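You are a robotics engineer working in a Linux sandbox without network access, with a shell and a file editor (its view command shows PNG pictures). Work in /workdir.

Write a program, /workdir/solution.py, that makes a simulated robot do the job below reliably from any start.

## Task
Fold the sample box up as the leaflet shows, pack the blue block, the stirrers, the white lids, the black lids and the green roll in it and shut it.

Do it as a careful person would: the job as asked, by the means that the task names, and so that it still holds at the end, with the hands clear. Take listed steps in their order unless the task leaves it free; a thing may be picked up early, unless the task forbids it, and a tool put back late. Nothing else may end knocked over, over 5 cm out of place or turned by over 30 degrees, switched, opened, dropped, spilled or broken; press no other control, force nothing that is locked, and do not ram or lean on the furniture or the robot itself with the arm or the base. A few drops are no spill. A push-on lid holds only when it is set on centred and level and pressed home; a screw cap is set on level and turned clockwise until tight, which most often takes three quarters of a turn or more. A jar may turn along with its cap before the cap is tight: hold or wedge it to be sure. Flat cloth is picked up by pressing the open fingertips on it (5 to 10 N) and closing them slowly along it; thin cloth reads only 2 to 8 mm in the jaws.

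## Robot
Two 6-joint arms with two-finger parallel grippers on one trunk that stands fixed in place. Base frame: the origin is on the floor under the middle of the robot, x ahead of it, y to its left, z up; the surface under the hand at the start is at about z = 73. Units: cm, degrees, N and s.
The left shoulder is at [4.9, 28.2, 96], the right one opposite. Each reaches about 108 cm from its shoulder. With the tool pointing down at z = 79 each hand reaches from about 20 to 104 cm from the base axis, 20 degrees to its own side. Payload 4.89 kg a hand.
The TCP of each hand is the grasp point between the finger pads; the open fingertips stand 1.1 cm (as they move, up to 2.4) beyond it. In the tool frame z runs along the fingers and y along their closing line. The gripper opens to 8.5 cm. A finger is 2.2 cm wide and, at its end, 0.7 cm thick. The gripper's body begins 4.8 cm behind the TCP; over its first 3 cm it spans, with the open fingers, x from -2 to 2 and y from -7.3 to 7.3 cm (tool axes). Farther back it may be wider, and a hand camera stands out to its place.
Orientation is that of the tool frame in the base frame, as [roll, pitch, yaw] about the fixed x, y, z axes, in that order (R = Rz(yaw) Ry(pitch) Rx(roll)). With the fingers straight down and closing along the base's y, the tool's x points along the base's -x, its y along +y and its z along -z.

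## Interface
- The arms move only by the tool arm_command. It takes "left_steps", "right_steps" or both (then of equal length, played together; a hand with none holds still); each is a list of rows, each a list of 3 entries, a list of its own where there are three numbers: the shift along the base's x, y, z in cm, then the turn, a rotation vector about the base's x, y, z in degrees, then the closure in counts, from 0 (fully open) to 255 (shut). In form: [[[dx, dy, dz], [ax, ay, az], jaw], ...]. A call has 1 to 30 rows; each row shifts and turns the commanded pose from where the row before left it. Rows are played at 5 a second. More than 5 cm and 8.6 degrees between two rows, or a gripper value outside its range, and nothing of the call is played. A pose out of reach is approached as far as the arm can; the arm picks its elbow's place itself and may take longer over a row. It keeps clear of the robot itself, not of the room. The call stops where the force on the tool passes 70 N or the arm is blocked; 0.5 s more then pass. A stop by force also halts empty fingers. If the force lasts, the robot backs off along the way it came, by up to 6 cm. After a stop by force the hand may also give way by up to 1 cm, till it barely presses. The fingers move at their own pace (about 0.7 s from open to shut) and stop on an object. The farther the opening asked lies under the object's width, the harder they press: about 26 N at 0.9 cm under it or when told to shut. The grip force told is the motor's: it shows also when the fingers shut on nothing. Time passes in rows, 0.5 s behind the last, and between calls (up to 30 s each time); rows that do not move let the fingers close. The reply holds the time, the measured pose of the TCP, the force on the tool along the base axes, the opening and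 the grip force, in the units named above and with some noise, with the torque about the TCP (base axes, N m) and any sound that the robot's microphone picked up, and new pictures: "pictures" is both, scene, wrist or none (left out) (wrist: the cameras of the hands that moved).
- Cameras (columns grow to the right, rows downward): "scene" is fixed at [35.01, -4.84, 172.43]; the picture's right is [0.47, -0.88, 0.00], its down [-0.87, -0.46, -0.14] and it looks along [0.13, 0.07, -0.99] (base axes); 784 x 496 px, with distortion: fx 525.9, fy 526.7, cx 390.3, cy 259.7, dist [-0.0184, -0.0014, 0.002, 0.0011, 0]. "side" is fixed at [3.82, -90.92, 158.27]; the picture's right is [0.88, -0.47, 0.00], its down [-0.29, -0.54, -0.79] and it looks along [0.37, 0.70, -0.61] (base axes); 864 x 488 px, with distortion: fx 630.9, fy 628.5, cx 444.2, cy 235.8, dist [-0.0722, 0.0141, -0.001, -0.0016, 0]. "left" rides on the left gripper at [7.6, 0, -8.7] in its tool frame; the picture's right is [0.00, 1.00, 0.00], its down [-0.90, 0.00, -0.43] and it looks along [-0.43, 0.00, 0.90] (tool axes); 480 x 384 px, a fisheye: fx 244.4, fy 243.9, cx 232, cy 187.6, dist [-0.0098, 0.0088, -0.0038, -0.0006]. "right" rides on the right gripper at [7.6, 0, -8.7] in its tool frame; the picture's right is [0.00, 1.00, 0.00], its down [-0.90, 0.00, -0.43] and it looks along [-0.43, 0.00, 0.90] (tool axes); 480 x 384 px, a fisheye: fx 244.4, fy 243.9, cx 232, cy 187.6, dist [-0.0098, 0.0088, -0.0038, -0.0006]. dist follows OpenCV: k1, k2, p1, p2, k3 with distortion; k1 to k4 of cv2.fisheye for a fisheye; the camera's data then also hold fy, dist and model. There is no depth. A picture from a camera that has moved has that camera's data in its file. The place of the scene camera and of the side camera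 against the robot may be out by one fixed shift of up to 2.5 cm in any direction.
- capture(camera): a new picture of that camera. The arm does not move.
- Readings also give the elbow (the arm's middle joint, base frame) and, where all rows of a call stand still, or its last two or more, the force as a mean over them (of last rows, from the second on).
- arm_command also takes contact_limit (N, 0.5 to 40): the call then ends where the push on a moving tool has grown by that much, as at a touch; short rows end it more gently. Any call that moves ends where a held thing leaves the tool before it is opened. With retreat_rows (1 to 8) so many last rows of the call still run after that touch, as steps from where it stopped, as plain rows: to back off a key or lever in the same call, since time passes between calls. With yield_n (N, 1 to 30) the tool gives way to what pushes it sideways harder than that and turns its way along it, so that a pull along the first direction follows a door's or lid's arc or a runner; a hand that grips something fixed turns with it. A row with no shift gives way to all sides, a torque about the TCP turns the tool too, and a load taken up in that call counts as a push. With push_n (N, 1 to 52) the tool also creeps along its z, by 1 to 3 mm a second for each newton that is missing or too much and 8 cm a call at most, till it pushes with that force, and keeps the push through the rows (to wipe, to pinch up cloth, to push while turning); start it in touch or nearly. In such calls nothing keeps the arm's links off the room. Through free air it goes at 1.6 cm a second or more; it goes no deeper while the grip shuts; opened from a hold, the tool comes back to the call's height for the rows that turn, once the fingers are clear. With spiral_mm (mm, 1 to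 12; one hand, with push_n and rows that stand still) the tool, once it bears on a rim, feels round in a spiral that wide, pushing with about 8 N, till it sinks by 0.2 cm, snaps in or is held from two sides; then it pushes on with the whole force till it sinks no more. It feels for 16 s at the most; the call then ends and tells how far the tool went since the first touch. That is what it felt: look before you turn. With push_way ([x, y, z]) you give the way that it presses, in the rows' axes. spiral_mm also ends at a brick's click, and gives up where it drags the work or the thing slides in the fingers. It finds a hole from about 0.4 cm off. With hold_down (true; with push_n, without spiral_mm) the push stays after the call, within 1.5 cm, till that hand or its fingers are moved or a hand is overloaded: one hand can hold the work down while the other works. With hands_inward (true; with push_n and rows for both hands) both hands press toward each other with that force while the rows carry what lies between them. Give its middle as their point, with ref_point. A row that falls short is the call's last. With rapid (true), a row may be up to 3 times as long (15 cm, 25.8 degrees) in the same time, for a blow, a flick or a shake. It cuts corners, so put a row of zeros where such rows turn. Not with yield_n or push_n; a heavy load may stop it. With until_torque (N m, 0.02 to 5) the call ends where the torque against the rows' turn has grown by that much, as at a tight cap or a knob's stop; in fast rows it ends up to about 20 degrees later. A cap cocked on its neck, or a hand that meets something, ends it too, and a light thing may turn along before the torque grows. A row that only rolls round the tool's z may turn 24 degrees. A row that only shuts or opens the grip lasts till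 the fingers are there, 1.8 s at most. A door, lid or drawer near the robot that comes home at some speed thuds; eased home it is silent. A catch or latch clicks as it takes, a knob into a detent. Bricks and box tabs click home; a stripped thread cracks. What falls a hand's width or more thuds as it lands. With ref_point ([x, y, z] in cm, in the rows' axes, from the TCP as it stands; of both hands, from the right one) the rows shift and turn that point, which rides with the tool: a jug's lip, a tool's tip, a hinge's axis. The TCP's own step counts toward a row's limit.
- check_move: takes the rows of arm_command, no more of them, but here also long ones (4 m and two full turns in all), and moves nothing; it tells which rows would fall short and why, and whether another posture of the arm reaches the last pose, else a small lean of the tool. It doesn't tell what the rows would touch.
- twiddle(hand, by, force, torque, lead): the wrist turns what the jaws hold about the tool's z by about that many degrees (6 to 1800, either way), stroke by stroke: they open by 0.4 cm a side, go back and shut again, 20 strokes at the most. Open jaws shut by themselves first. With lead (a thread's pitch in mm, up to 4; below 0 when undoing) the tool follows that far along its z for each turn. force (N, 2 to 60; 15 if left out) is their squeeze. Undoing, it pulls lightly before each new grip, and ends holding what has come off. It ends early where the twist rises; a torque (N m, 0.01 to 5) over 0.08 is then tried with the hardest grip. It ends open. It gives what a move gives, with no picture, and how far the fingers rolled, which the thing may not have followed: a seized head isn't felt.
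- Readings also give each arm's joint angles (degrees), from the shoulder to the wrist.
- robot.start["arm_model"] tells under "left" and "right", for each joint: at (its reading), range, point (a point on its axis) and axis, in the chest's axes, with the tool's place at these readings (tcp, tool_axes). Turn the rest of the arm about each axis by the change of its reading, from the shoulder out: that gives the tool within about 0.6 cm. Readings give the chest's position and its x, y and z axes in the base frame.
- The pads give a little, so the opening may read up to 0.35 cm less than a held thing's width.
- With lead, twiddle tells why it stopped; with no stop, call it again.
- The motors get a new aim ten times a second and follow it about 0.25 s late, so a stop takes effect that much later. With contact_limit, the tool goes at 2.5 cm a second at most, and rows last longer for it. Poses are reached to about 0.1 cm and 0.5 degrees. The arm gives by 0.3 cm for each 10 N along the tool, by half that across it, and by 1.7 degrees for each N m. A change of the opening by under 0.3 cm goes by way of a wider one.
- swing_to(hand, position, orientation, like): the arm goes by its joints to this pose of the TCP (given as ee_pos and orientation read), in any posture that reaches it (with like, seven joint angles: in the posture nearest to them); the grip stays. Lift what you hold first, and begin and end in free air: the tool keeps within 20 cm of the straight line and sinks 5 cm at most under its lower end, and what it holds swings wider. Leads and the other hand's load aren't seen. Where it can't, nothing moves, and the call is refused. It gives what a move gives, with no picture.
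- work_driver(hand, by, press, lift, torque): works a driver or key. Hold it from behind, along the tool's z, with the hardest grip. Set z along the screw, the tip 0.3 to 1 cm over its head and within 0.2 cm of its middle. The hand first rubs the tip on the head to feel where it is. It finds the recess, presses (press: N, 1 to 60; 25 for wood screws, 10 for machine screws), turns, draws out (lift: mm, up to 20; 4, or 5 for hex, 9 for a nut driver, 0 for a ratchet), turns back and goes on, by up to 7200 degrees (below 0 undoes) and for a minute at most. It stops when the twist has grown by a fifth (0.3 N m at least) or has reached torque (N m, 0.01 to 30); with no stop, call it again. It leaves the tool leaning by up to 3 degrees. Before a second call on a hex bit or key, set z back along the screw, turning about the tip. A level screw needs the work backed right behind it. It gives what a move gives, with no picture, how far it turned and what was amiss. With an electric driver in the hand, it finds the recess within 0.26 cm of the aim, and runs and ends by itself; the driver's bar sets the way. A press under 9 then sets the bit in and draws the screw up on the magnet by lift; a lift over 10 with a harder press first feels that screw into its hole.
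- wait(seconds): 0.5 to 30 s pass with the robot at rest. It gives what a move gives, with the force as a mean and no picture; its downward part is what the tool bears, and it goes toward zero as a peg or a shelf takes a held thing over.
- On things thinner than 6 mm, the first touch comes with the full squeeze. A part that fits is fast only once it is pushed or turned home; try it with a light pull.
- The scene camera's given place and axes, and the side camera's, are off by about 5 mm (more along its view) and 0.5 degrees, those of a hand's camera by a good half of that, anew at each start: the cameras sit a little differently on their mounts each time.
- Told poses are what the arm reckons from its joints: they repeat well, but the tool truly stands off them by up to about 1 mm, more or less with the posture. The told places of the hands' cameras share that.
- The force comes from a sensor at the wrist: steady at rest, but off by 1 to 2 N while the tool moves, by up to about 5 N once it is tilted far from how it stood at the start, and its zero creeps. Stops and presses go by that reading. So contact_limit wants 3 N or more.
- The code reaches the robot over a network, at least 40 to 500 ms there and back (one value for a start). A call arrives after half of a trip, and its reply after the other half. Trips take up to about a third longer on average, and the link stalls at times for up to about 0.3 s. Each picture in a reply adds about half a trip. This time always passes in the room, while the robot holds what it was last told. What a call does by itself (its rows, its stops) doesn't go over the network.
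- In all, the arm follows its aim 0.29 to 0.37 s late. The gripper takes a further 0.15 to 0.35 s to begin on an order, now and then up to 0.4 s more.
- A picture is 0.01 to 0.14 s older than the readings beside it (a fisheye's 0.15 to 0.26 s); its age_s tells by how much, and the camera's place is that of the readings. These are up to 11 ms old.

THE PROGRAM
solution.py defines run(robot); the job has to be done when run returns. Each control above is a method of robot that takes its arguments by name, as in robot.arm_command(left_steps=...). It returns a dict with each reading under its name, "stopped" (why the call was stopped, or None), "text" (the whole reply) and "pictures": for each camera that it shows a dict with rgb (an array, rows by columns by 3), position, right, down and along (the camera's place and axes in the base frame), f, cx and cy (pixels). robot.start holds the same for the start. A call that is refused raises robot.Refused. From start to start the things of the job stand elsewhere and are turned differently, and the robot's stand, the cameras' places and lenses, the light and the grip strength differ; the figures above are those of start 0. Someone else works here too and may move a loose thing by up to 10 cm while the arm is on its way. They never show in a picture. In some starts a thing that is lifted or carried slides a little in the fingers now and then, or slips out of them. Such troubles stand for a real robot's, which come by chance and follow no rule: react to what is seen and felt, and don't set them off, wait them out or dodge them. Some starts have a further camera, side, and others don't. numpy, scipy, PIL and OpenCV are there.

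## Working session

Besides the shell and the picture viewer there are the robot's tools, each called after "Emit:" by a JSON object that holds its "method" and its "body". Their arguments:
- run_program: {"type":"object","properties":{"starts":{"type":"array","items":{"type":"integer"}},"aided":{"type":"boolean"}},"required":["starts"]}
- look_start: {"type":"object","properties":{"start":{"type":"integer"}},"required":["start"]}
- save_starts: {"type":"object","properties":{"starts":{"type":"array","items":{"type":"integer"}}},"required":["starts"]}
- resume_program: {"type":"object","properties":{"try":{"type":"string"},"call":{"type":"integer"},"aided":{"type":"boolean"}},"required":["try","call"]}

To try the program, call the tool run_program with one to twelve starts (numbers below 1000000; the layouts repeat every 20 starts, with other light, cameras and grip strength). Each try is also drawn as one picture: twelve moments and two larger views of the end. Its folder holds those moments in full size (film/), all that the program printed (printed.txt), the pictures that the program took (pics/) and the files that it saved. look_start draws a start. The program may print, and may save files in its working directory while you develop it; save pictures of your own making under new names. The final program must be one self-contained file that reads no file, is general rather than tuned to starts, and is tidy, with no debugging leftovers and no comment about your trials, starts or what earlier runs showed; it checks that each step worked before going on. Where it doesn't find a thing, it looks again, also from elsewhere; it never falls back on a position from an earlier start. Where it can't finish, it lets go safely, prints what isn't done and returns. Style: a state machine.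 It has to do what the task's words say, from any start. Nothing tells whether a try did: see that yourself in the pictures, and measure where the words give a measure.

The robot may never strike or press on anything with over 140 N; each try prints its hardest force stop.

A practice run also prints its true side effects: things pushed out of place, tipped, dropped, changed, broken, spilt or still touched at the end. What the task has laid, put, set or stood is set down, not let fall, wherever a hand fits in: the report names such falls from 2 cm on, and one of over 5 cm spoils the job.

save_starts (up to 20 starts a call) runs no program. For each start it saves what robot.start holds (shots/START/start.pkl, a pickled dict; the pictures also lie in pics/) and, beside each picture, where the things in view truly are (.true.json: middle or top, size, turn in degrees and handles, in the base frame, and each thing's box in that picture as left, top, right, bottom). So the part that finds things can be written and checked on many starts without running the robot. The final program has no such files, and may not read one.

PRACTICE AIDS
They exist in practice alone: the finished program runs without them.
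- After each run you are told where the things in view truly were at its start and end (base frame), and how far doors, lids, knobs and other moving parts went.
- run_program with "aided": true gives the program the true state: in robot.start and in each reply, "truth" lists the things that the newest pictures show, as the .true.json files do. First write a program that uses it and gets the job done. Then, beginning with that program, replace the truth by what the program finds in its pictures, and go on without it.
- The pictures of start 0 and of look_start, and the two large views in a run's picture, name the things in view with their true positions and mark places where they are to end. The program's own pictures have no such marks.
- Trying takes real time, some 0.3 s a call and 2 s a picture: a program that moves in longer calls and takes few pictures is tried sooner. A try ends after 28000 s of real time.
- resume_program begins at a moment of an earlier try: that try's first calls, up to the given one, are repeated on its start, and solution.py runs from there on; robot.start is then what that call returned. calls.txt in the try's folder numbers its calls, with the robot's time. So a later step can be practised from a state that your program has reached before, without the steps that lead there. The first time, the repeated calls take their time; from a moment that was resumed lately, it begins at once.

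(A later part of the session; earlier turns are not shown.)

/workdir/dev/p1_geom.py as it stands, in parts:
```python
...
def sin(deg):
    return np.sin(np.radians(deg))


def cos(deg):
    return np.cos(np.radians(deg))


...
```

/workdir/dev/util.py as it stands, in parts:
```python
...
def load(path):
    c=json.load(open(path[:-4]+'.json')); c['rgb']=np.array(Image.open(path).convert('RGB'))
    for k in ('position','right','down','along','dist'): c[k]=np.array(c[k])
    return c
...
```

View /workdir/start0/pics/000_scene.png

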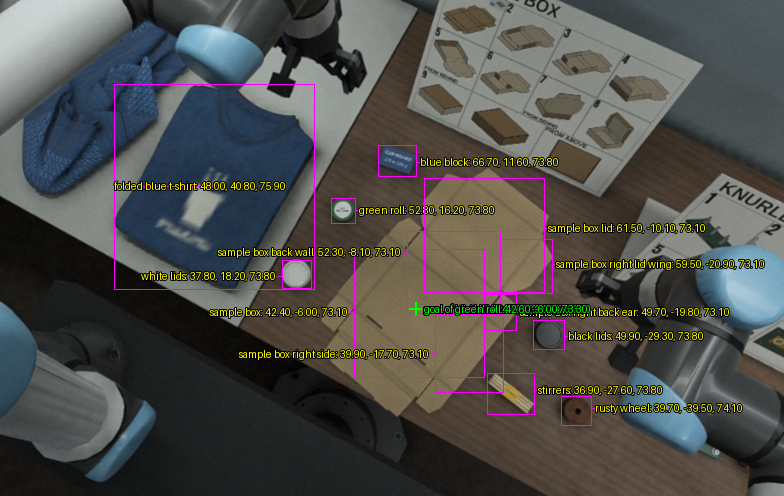

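View /workdir/start0/pics/000_side.png

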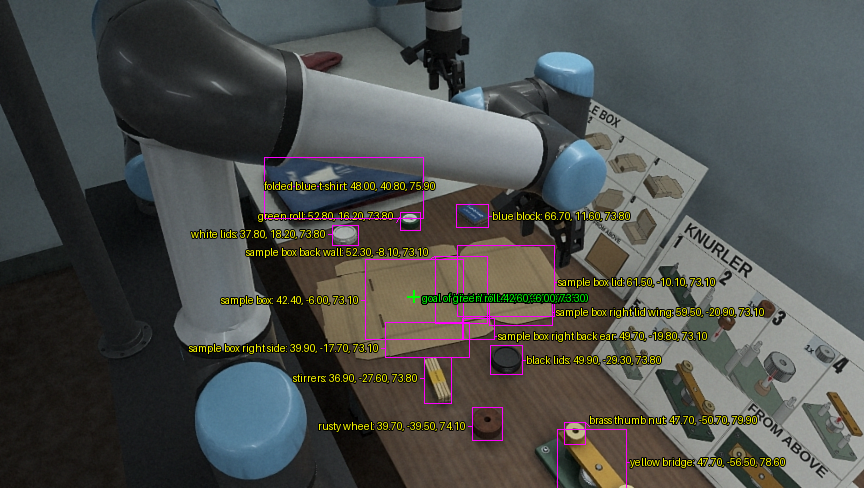

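```bash
cd /workdir && ls pics && for d in 020 021 022; do echo $d; cat runs/${d}_start4/log.txt | cut -c1-260 | tail -45; done
```

```text
m.png
m2.png
020
[1] up t=89.9 | l 29N | R -8.16,-2.08,5.12 F1,2,7 w8.63 
[2]  t=93.1 | l 30N | R -5.94,-2.17,0.72 F2,0,2 w4.03 
[3]  SEE side box[42.8, 1.3, 73.1] yaw0.0 tilt0 RS=90 LS=90 RFE=90 LFE=90 RBE=-32 FW=88 WT=97 IW=41
[4] pinch t=96.0 | l 30N | R -7.23,-2.16,0.92 F4,-2,-9 w0.91 
[5]  SEE side box[42.9, 1.3, 73.3] yaw0.0 tilt1 RS=88 LS=89 RFE=90 LFE=90 RBE=-32 FW=90 WT=71 IW=109
[6]  t=97.5 | l 28N | R -7.22,-2.19,0.71 F-1,-6,-1 w0.91 
[7]  SEE side box[42.9, 1.3, 73.1] yaw0.0 tilt0 RS=88 LS=89 RFE=90 LFE=90 RBE=-32 FW=90 WT=72 IW=108
[8] off t=100.4 | l 28N | R -7.36,-2.14,8.04 F-1,0,-0 w3.72 
[9]  SEE side box[42.9, 1.3, 73.1] yaw0.0 tilt0 RS=88 LS=88 RFE=90 LFE=90 RBE=-32 FW=90 WT=75 IW=104
021
[5]  t=110.8 | L -0.23,2.14,0.78 F-0,1,7 w8.53 | R 9.10,-15.86,7.93 F-1,0,-0 w5.04 
[6] press t=112.4 | L -0.16,2.11,0.53 F-1,2,24 w8.55 
[7] sweep t=117.8 | l 26N | R 4.49,-8.73,2.38 F1,-1,-0 w2.16 
[8]  SEE right box[42.9, 1.3, 73.1] yaw0.0 tilt0 RS=89 LS=89 RFE=90 LFE=90 RBE=155 FW=90 WT=91 IW=88
[9] off t=120.9 | l 26N | R 8.12,-8.52,7.88 F-1,0,-1 w4.97 
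[10]  SEE right box[42.9, 1.3, 73.1] yaw0.0 tilt0 RS=89 LS=89 RFE=90 LFE=90 RBE=84 FW=90 WT=91 IW=88
[11]  t=125.6 | L 8.90,16.02,7.90 F0,0,0 w5.04 | R 0.09,-1.89,0.64 F-1,0,-1 w8.53 
[12] press t=127.1 | R 0.22,-1.87,0.37 F0,-2,24 w8.61 
[13] sweep t=132.5 | L 4.19,8.89,2.45 F0,0,-0 w2.24 | r 25N 
[14]  SEE left box[42.9, 1.3, 73.1] yaw0.0 tilt0 RS=89 LS=89 RFE=90 RBE=83 LBE=157 FW=89 WT=91 IW=88
[15] off t=135.6 | L 7.87,8.73,7.93 F0,0,-0 w5.04 | r 25N 
[16]  SEE left box[42.9, 1.3, 73.1] yaw0.0 tilt0 RS=89 LS=89 RFE=90 RBE=83 LBE=85 FW=89 WT=91 IW=88
[17]  SEE scene box[42.9, 1.3, 73.1] yaw0.0 tilt0 RS=89 LS=89 RFE=90 RBE=83 LBE=85 FW=89 WT=91 IW=88
[18]  t=137.8 | R -2.48,-1.77,0.46 F18,-2,42 w8.55 
[19]  SEE right box[40.4, 1.5, 73.1] yaw0.0 tilt0 RS=90 RFE=90 LFE=90 RBE=83 LBE=85 FW=89 WT=93 IW=86
[20]  t=142.6 | L 20.74,14.99,8.01 F-0,1,0 w0.00 | R 20.10,-2.31,0.38 F-4,-2,24 w8.55 
[21] press t=144.1 | R 20.11,-2.30,0.37 F-4,-2,26 w8.55 
[22] edge t=146.7 | L 20.72,13.97,-0.03 F-1,10,3 w0.00 | r 26N 
[23]  t=147.9 | L 20.74,13.96,-0.03 F-2,13,3 w0.00 | r 26N 
[24] lift t=150.2 | L 20.79,12.10,3.33 F-3,12,10 w0.00 | r 26N 
[25]  SEE left box[39.9, 1.4, 73.2] yaw-1.0 tilt0 RS=90 LS=90 RBE=83 LBE=85 LW=59
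[26] over t=155.5 | L 20.76,7.53,0.70 F1,-1,5 w0.00 | r 26N 
[27]  SEE left box[39.9, 1.4, 73.2] yaw-1.0 tilt0 RS=90 LS=90 RBE=83 LBE=85 LW=169
[28] back t=157.6 | L 20.72,12.67,7.96 F0,0,-0 w0.00 | r 26N 
[29]  SEE left box[39.9, 1.4, 73.2] yaw-1.0 tilt0 RS=90 LS=90 RBE=83 LBE=85 LW=91
[30]  t=160.7 | L 19.96,2.54,0.74 F0,0,1 w8.53 | R 20.69,-14.93,7.86 F-1,0,-1 w0.00 
[31] press t=162.3 | L 20.00,2.54,0.38 F-4,3,25 w8.55 
[32] edge t=164.9 | l 25N | R 20.72,-14.35,-0.01 F-2,-19,6 w0.00 
[33] lift t=167.2 | l 25N | R 20.73,-12.05,3.24 F-0,-5,3 w0.00 
[34]  SEE right box[40.0, 1.5, 73.2] yaw0.0 tilt0 RS=90 LS=90 RBE=83 LBE=85 RW=67 LW=91
[35] over t=172.6 | l 25N | R 20.67,-7.70,0.63 F-1,-4,7 w0.00 
[36]  SEE right box[40.0, 1.5, 73.2] yaw0.0 tilt0 RS=90 LS=90 RBE=83 LBE=85 RW=172 LW=91
[37] back t=174.7 | l 25N | R 20.63,-12.60,7.91 F-0,1,0 w0.00 
[38]  SEE right box[40.0, 1.5, 73.2] yaw0.0 tilt0 RS=90 LS=90 RBE=83 LBE=85 RW=94 LW=91
[39]  t=179.3 | L 17.95,3.82,0.51 F0,-0,1 w8.53 | R 32.40,-4.42,7.86 F-0,1,0 w0.00 
[40] press t=180.9 | L 17.94,3.84,0.38 F-4,2,26 w8.55 
[41] edge t=183.5 | l 26N | R 31.19,-4.38,-0.00 F3,0,2 w0.00 
[42]  t=184.7 | l 26N | R 31.07,-4.47,0.01 F12,-1,1 w0.00 
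[43] lift t=187.1 | l 26N | R 29.51,-4.54,3.19 F12,-2,9 w0.00 
[44]  SEE right box[39.8, 1.7, 73.2] yaw-1.0 tilt0 LS=90 RBE=83 LBE=85 FLAP=54 RW=94 LW=91
[45] over t=192.3 | l 26N | R 25.54,-4.37,1.92 F10,-4,30 w0.00 
[46]  SEE right box[39.8, 1.7, 73.2] yaw-1.0 tilt0 LS=90 RBE=83 LBE=85 FLAP=134 RW=94 LW=91
[47] back t=194.4 | l 26N | R 29.96,-4.41,7.90 F-0,0,-0 w0.00 
[48]  SEE right box[39.8, 1.7, 73.2] yaw-1.0 tilt0 LS=90 RBE=83 LBE=85 FLAP=73 RW=94 LW=91
[49]  SEE scene box[39.8, 1.7, 73.2] yaw-1.0 tilt0 LS=90 RBE=83 LBE=85 FLAP=73 RW=94 LW=91
022
[1]  t=197.6 | L -0.99,5.10,1.10 F-0,4,19 w8.55 | R 24.32,-9.10,8.23 F-1,1,-1 w4.00 
[2] press t=199.2 | L -1.02,5.10,0.99 F-1,2,26 w8.55 
[3] grip t=202.2 | l 26N | R 20.28,-9.05,1.24 F1,-0,-1 w0.29 
[4]  SEE right box[39.8, 1.8, 73.2] yaw-1.0 tilt0 LS=90 LFE=90 LBE=85 FW=90 WT=95 IW=85 FLAP=73 RW=90
[5] swing t=205.5 | l 24N | R 15.36,-9.16,10.34 F3,-3,1 w0.29 
[6]  SEE side box[39.7, 1.8, 73.3] yaw-1.0 tilt1 LS=90 LFE=90 LBE=86 FW=90 WT=95 IW=85 LID=6 FLAP=73 RW=90
[7]  t=209.8 | l 27N | R 5.56,-9.41,12.86 F12,-11,12 w0.29 
[8]  SEE side box[39.5, 1.7, 73.2] yaw-3.0 tilt1 LS=90 LFE=90 LBE=89 FW=89 WT=95 IW=85 BW=88 LID=6 RW=90
[9]  t=214.5 | l 24N | R 15.20,-9.04,10.21 F0,-0,0 w2.99 
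[10]  SEE side box[39.6, 1.8, 73.1] yaw-1.0 tilt0 LS=90 LFE=90 LBE=85 FW=90 WT=95 IW=85 BW=36 LID=-2 RW=90
[11]  t=216.0 | l 26N | R 13.35,-9.04,15.88 F-0,-0,0 w2.99 
[12]  SEE side box[39.6, 1.8, 73.2] yaw-1.0 tilt0 LS=90 RFE=90 LFE=90 LBE=85 FW=89 WT=95 IW=85 BW=36 RW=90
[13]  t=221.6 | L -7.75,6.04,5.53 F1,0,1 w0.00 | R 27.29,-2.90,8.91 F-1,0,0 w0.00 
[14]  t=223.2 | L -7.74,6.04,4.92 F-1,3,21 w0.00 
[15]  SEE side box[39.6, 1.8, 73.1] yaw-1.0 tilt0 LS=90 RFE=90 LFE=90 FW=90 WT=95 IW=85 LID=-2 FLAP=73 RW=90
[16] behind t=227.3 | l 19N | R 8.64,-2.95,17.32 F1,-1,-0 w0.00 
[17]  SEE side box[39.6, 1.8, 73.2] yaw-1.0 tilt0 LS=90 RFE=90 LFE=90 FW=90 WT=94 IW=85 LID=6 FLAP=73 RW=90
[18]  t=230.4 | l 19N | R -0.64,-2.93,12.72 F1,-0,0 w0.00 
[19]  SEE side box[39.6, 1.8, 73.2] yaw-1.0 tilt0 LS=90 LFE=90 FW=90 WT=94 IW=85 LID=48 FLAP=73 RW=90 LW=87
[20]  t=232.2 | l 20N | R -2.37,-2.96,9.98 F3,-1,2 w0.00 
[21]  SEE left box[39.6, 1.8, 73.1] yaw-1.0 tilt0 LS=90 LFE=90 FW=90 WT=94 IW=85 LID=64 FLAP=91 RW=90 LW=88
[22]  t=234.3 | l 19N | R -3.36,-2.96,6.81 F2,0,3 w0.00 
[23]  SEE left box[39.6, 1.8, 73.1] yaw-2.0 tilt0 RFE=90 LFE=90 FW=89 WT=94 IW=85 LID=82 FLAP=103 RW=90 LW=88
[24]  SEE side box[39.6, 1.8, 73.1] yaw-2.0 tilt0 RFE=90 LFE=90 FW=89 WT=94 IW=85 LID=82 FLAP=103 RW=90 LW=88
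[25] guide off t=236.3 | L -13.16,6.08,8.90 F1,-0,0 w0.00 
[26]  SEE left box[39.6, 1.8, 73.1] yaw-2.0 tilt0 RS=90 RFE=90 LFE=90 FW=89 WT=94 IW=85 LID=83 FLAP=94 RW=90
[27] home t=239.4 | R -3.44,-2.92,4.73 F-1,-0,6 w0.00 
[28]  SEE left box[39.6, 1.8, 73.1] yaw-2.0 tilt0 RS=90 RFE=90 LFE=90 FW=89 WT=94 IW=85 LID=94 FLAP=86 RW=90
[29]  t=241.5 | R -3.34,-2.88,11.97 F-1,0,0 w0.00 
[30]  SEE left box[39.6, 1.8, 73.1] yaw-2.0 tilt0 RS=90 RFE=90 LFE=90 FW=89 WT=94 IW=85 LID=94 FLAP=86 RW=90
[31]  t=245.2 | L -13.13,6.06,8.92 F0,0,0 w0.00 | R -3.34,-2.87,11.98 F-0,0,0 w0.00 
[32]  SEE side box[39.6, 1.8, 73.1] yaw-2.0 tilt0 RS=90 RFE=90 LFE=90 FW=89 WT=94 IW=85 LID=94 FLAP=86 RW=90
```

```bash
cd /workdir && python3 - <<'E'
import json,glob
for s in range(20):
    T={}
    for f in glob.glob(f'shots/{s}/pics/*.true.json'):
        d=json.load(open(f))
        d=d if isinstance(d,list) else d.get('things',d)
        for t in d: T[t['name']]=t
    import numpy as np
    b=T['sample box']; yaw=b['yaw']+90; c,sn=np.cos(np.radians(yaw)),np.sin(np.radians(yaw))
    o=f"{s} box {b['centre'][0]},{b['centre'][1]} yaw {yaw:.0f} |"
    for n in ['blue block','stirrers','white lids','black lids','green roll']:
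        if n in T:
            d=np.array(T[n]['centre'][:2])-b['centre'][:2]
            o+=f" {n[:3]}({c*d[0]+sn*d[1]:.0f},{-sn*d[0]+c*d[1]:.0f})"
    oth=[]
    for n,t in T.items():
        if n.startswith('sample box') or n in ['blue block','stirrers','white lids','black lids','green roll'] or n.startswith('goal'): continue
        if 'centre' not in t: continue
        d=np.array(t['centre'][:2])-b['centre'][:2]; u,v=c*d[0]+sn*d[1],-sn*d[0]+c*d[1]
        if abs(v)<42 and -30<u<45: oth.append(f"{n}({u:.0f},{v:.0f},h{t['centre'][2]-73:.0f})")
    print(o,' '.join(oth))
E
```

```text
0 box 42.4,-6.0 yaw -12 | blu(20,22) sti(-1,-22) whi(-10,23) bla(12,-21) gre(6,24) rusty wheel(4,-33,h1)
1 box 39.4,0.8 yaw 3 | blu(20,24) sti(-16,-20) whi(-2,24) bla(11,-23) gre(6,20) brass thumb nut(1,-42,h7)
2 box 53.0,3.1 yaw -5 | blu(17,19) sti(-8,-19) whi(-10,19) bla(2,-27) gre(7,17) rusty wheel(-0,-38,h1)
3 box 46.6,-6.4 yaw -15 | blu(16,19) sti(8,-29) whi(-18,15) bla(18,-25) gre(-9,19) folded blue t-shirt(-9,41,h3) folded red t-shirt(-9,42,h1)
4 box 42.5,1.1 yaw 1 | blu(20,21) sti(-15,-21) whi(-15,21) bla(5,-27) gre(-0,20) leaflet(41,-4,h13)
5 box 55.7,3.4 yaw 13 | blu(21,20) sti(-13,-23) whi(-13,21) bla(12,-23) gre(9,21) rusty wheel(-13,-31,h1)
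6 box 54.2,-3.8 yaw 6 | blu(20,21) sti(-12,-20) whi(-10,27) bla(3,-23) gre(6,21) rusty wheel(-8,-30,h1)
7 box 66.3,-0.8 yaw 179 | blu(-2,-22) sti(15,21) whi(23,-21) bla(2,23) gre(14,-20) rusty wheel(16,34,h1)
8 box 42.2,1.0 yaw 0 | blu(12,20) sti(12,-27) whi(-9,19) bla(-5,-23) gre(2,21) rusty wheel(-2,-36,h1)
9 box 51.5,-2.7 yaw 1 | blu(24,22) sti(-14,-21) whi(-12,24) bla(7,-21) gre(13,20) rusty wheel(-7,-32,h1)
10 box 39.3,6.0 yaw 1 | blu(25,19) sti(-9,-24) whi(-11,21) bla(4,-24) gre(-1,21) 
11 box 45.7,3.5 yaw 0 | blu(22,24) sti(-7,-26) whi(7,21) bla(7,-24) gre(-10,24) rusty wheel(-1,-33,h1)
12 box 45.1,2.3 yaw -10 | blu(16,23) sti(5,-21) whi(-3,21) bla(22,-29) gre(7,21) 
13 box 54.0,5.8 yaw -34 | blu(7,29) sti(5,-19) whi(-18,12) bla(11,-33) gre(0,22) rusty wheel(20,-29,h1)
14 box 44.7,2.4 yaw 2 | blu(11,20) sti(-1,-27) whi(-2,20) bla(6,-21) gre(-15,19) 
15 box 47.2,4.2 yaw 27 | blu(14,18) sti(-19,-18) whi(4,20) bla(3,-32) gre(-4,22) folded blue t-shirt(26,39,h3) folded red t-shirt(27,39,h1) rusty wheel(-18,-29,h1)
16 box 46.9,10.2 yaw 28 | blu(37,4) sti(-16,-19) whi(0,21) bla(1,-29) gre(20,15) folded blue t-shirt(27,37,h3) folded red t-shirt(28,37,h1) rusty wheel(-18,-30,h1)
17 box 40.2,11.1 yaw 0 | blu(18,19) sti(-11,-23) whi(-10,20) bla(-3,-22) gre(1,19) leaflet(43,-2,h13)
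18 box 46.4,-3.5 yaw 3 | blu(11,16) sti(12,-21) whi(-19,16) bla(-11,-29) gre(-1,18) folded blue t-shirt(4,39,h3) folded red t-shirt(4,39,h1)
19 box 47.3,-1.7 yaw 23 | blu(27,14) sti(-22,-17) whi(-4,24) bla(-0,-23) gre(4,21) folded blue t-shirt(24,41,h3) folded red t-shirt(25,41,h1)
```

```bash
cd /workdir && python3 - <<'E'
import sys; sys.path.insert(0,'dev')
from PIL import Image
im=Image.open('shots/0/pics/000_scene.png').crop((400,0,720,200)).resize((1280,800),Image.LANCZOS); im.save('pics/m.png')
E
ls runs/022_start4/pics | head -50; cat runs/023_start20/log.txt; cat runs/023_start20/printed.txt
```

```text
126_right.json
126_right.png
129_side.json
129_side.png
131_side.json
131_side.png
133_side.json
133_side.png
135_side.json
135_side.png
139_side.json
139_side.png
141_side.json
141_side.png
143_side.json
143_side.png
145_left.json
145_left.png
148_left.json
148_left.png
149_side.json
149_side.png
151_left.json
151_left.png
153_left.json
153_left.png
155_left.json
155_left.png
157_side.json
157_side.png
[1]  t=3.6 | L 49.92,19.00,33.99 F0,-0,0 w8.52 | R 50.01,-19.03,33.97 F-1,-1,-0 w8.52  box[42.4, -6.0, 73.1] yaw-12.0 tilt0
[2]  t=7.6 | L 50.79,5.49,17.05 F0,0,0 w8.52 | R 45.60,-19.95,16.94 F-1,0,-0 w8.52  box[42.4, -6.0, 73.1] yaw-12.0 tilt0
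[3]  t=10.2 | L 66.57,11.63,7.99 F-0,0,0 w8.52 | R 36.99,-27.55,7.92 F-0,0,-0 w8.52  box[42.4, -6.0, 73.1] yaw-12.0 tilt0
```

View /workdir/pics/m.png

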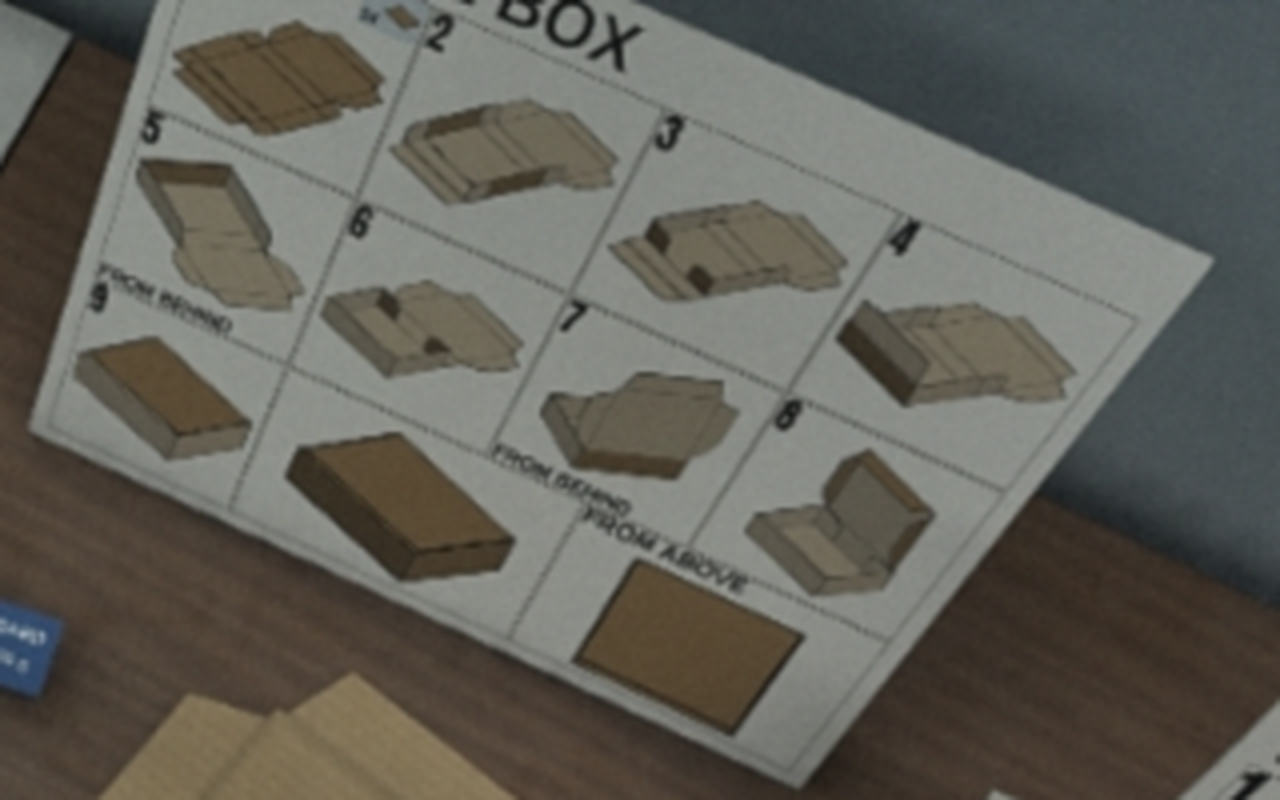

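View /workdir/runs/022_start4/film.png

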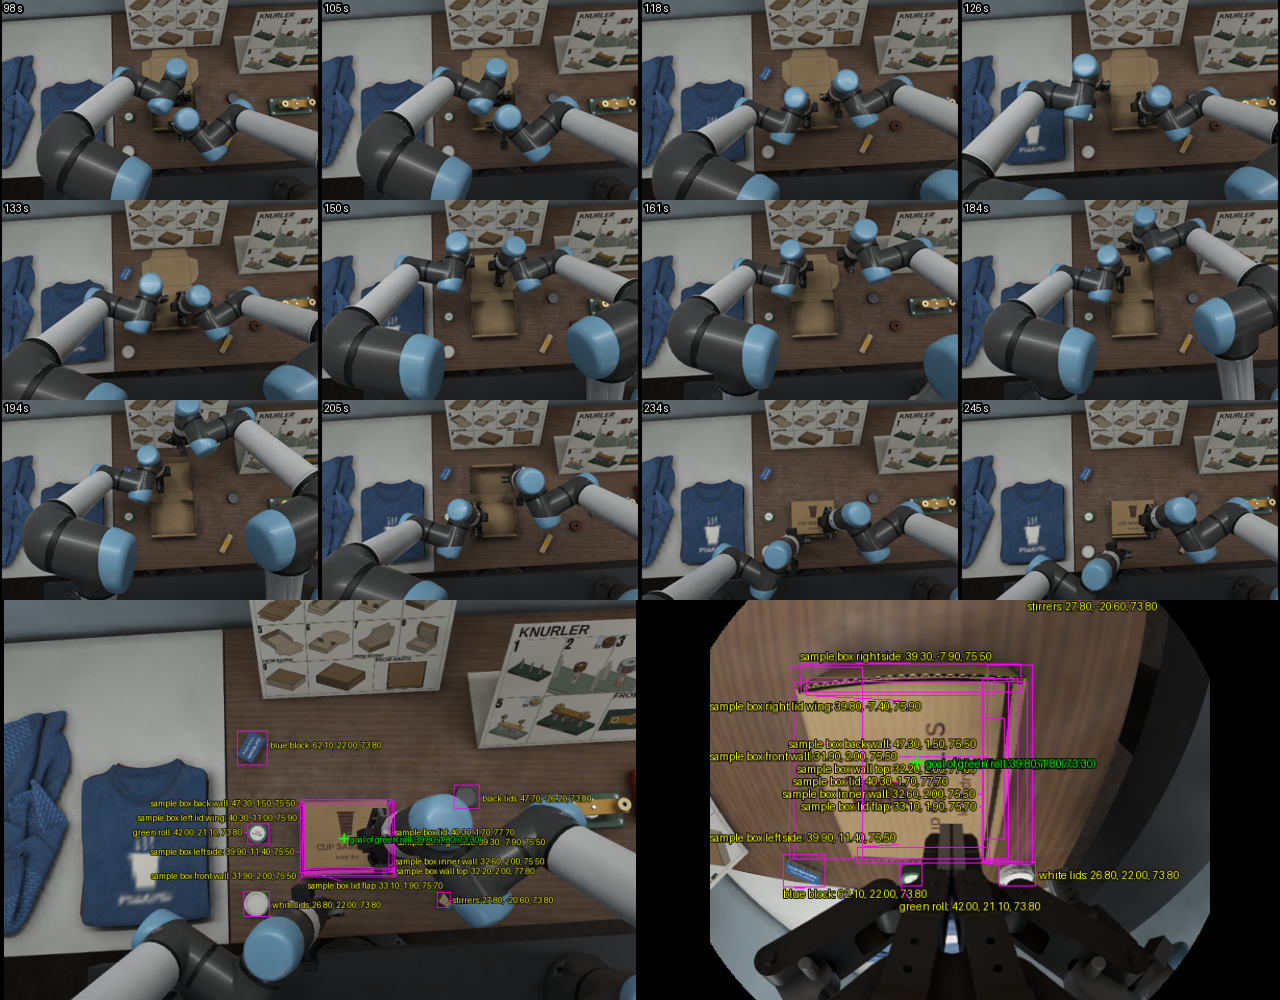

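```bash
cd /workdir && grep -l "BW=" runs/*_start4/log.txt; cat dev/e5.py dev/e6.py; for d in 010 011 012 013 014; do echo $d; grep -B3 -A1 "BW=" runs/${d}_start4/log.txt | cut -c1-230 | head -30; done
```

```text
runs/004_start4/log.txt
runs/005_start4/log.txt
runs/016_start4/log.txt
runs/022_start4/log.txt
def run(robot):
    global SEE
    robot=Spy(robot)
    def SEE(c): robot.capture(camera=c)
    box=Frame(42.5,1.15,73,0.8); DBG['frame']=box
    f=Folder(robot,box); f.holder=1
    out, axes = np.array([0,-1.,0]), facing(-90)
    def corner(reach, z, step=1.0, rest=0):
        return Way(np.array([0,-SIDE_V, z]) + reach * out, axes, OPEN, step, -PAD_HALF * out, rest)
    w=corner(WALL-.33,0); f.arms.aim['right']=(box.to_base(w.tcp),box.axes@axes)
    L=WALL
    for grp in ([6],[12,18],[24,30,36],[42,48,54]):
        f.go(-1,*[corner((L - 0.33 + a / 500) * cos(a), (L - 0.33 + a / 500) * sin(a) + a / 600) for a in grp]); SEE('right')
def run(robot):
    A=Arms(robot); p0,R0=A.pose('right')
    def probe(R,y,z):
        tcp=np.array([40,y,z+8.0])-R[:,2]*2.3
        w=Rotation.from_matrix(R@R0.T).as_rotvec(degrees=True)
        rows=[[(tcp-p0).tolist(),w.tolist(),0],[[-4,0,-8],[0,0,0],0]]+[[[-1,0,0],[0,0,0],0]]*24
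        t=robot.check_move(right_steps=rows)['text']
        m=re.search(r'rows? (\d+)',t)
        return (36-(int(m.group(1))-2) if m else 0), t
    first=True
    for name,R in (('-90',facing(-90)),('180+',facing(181)),('0',facing(0)),('-90 out30',facing(-90,30)),('-90 out20',facing(-90,20)),('-90 near15',facing(-90,15,180)),('-90 far15',facing(-90,15,0)),('-90 in20',facing(-90,20,90)),('-90 out30 far20',rot_y(20)@facing(-90,30)),('-90 near30',facing(-90,30,180)),('-90 near45',facing(-90,45,180))):
        for z in (73.5,80):
            o=[]
            for y in (-28,-20,-12,-4,4,12):
                x,t=probe(R,y,z); o.append(x)
                if first: LOG(t); first=False
            LOG(name,z,o,t[:110] if z==80 else '')
010
011
012
013
014
```

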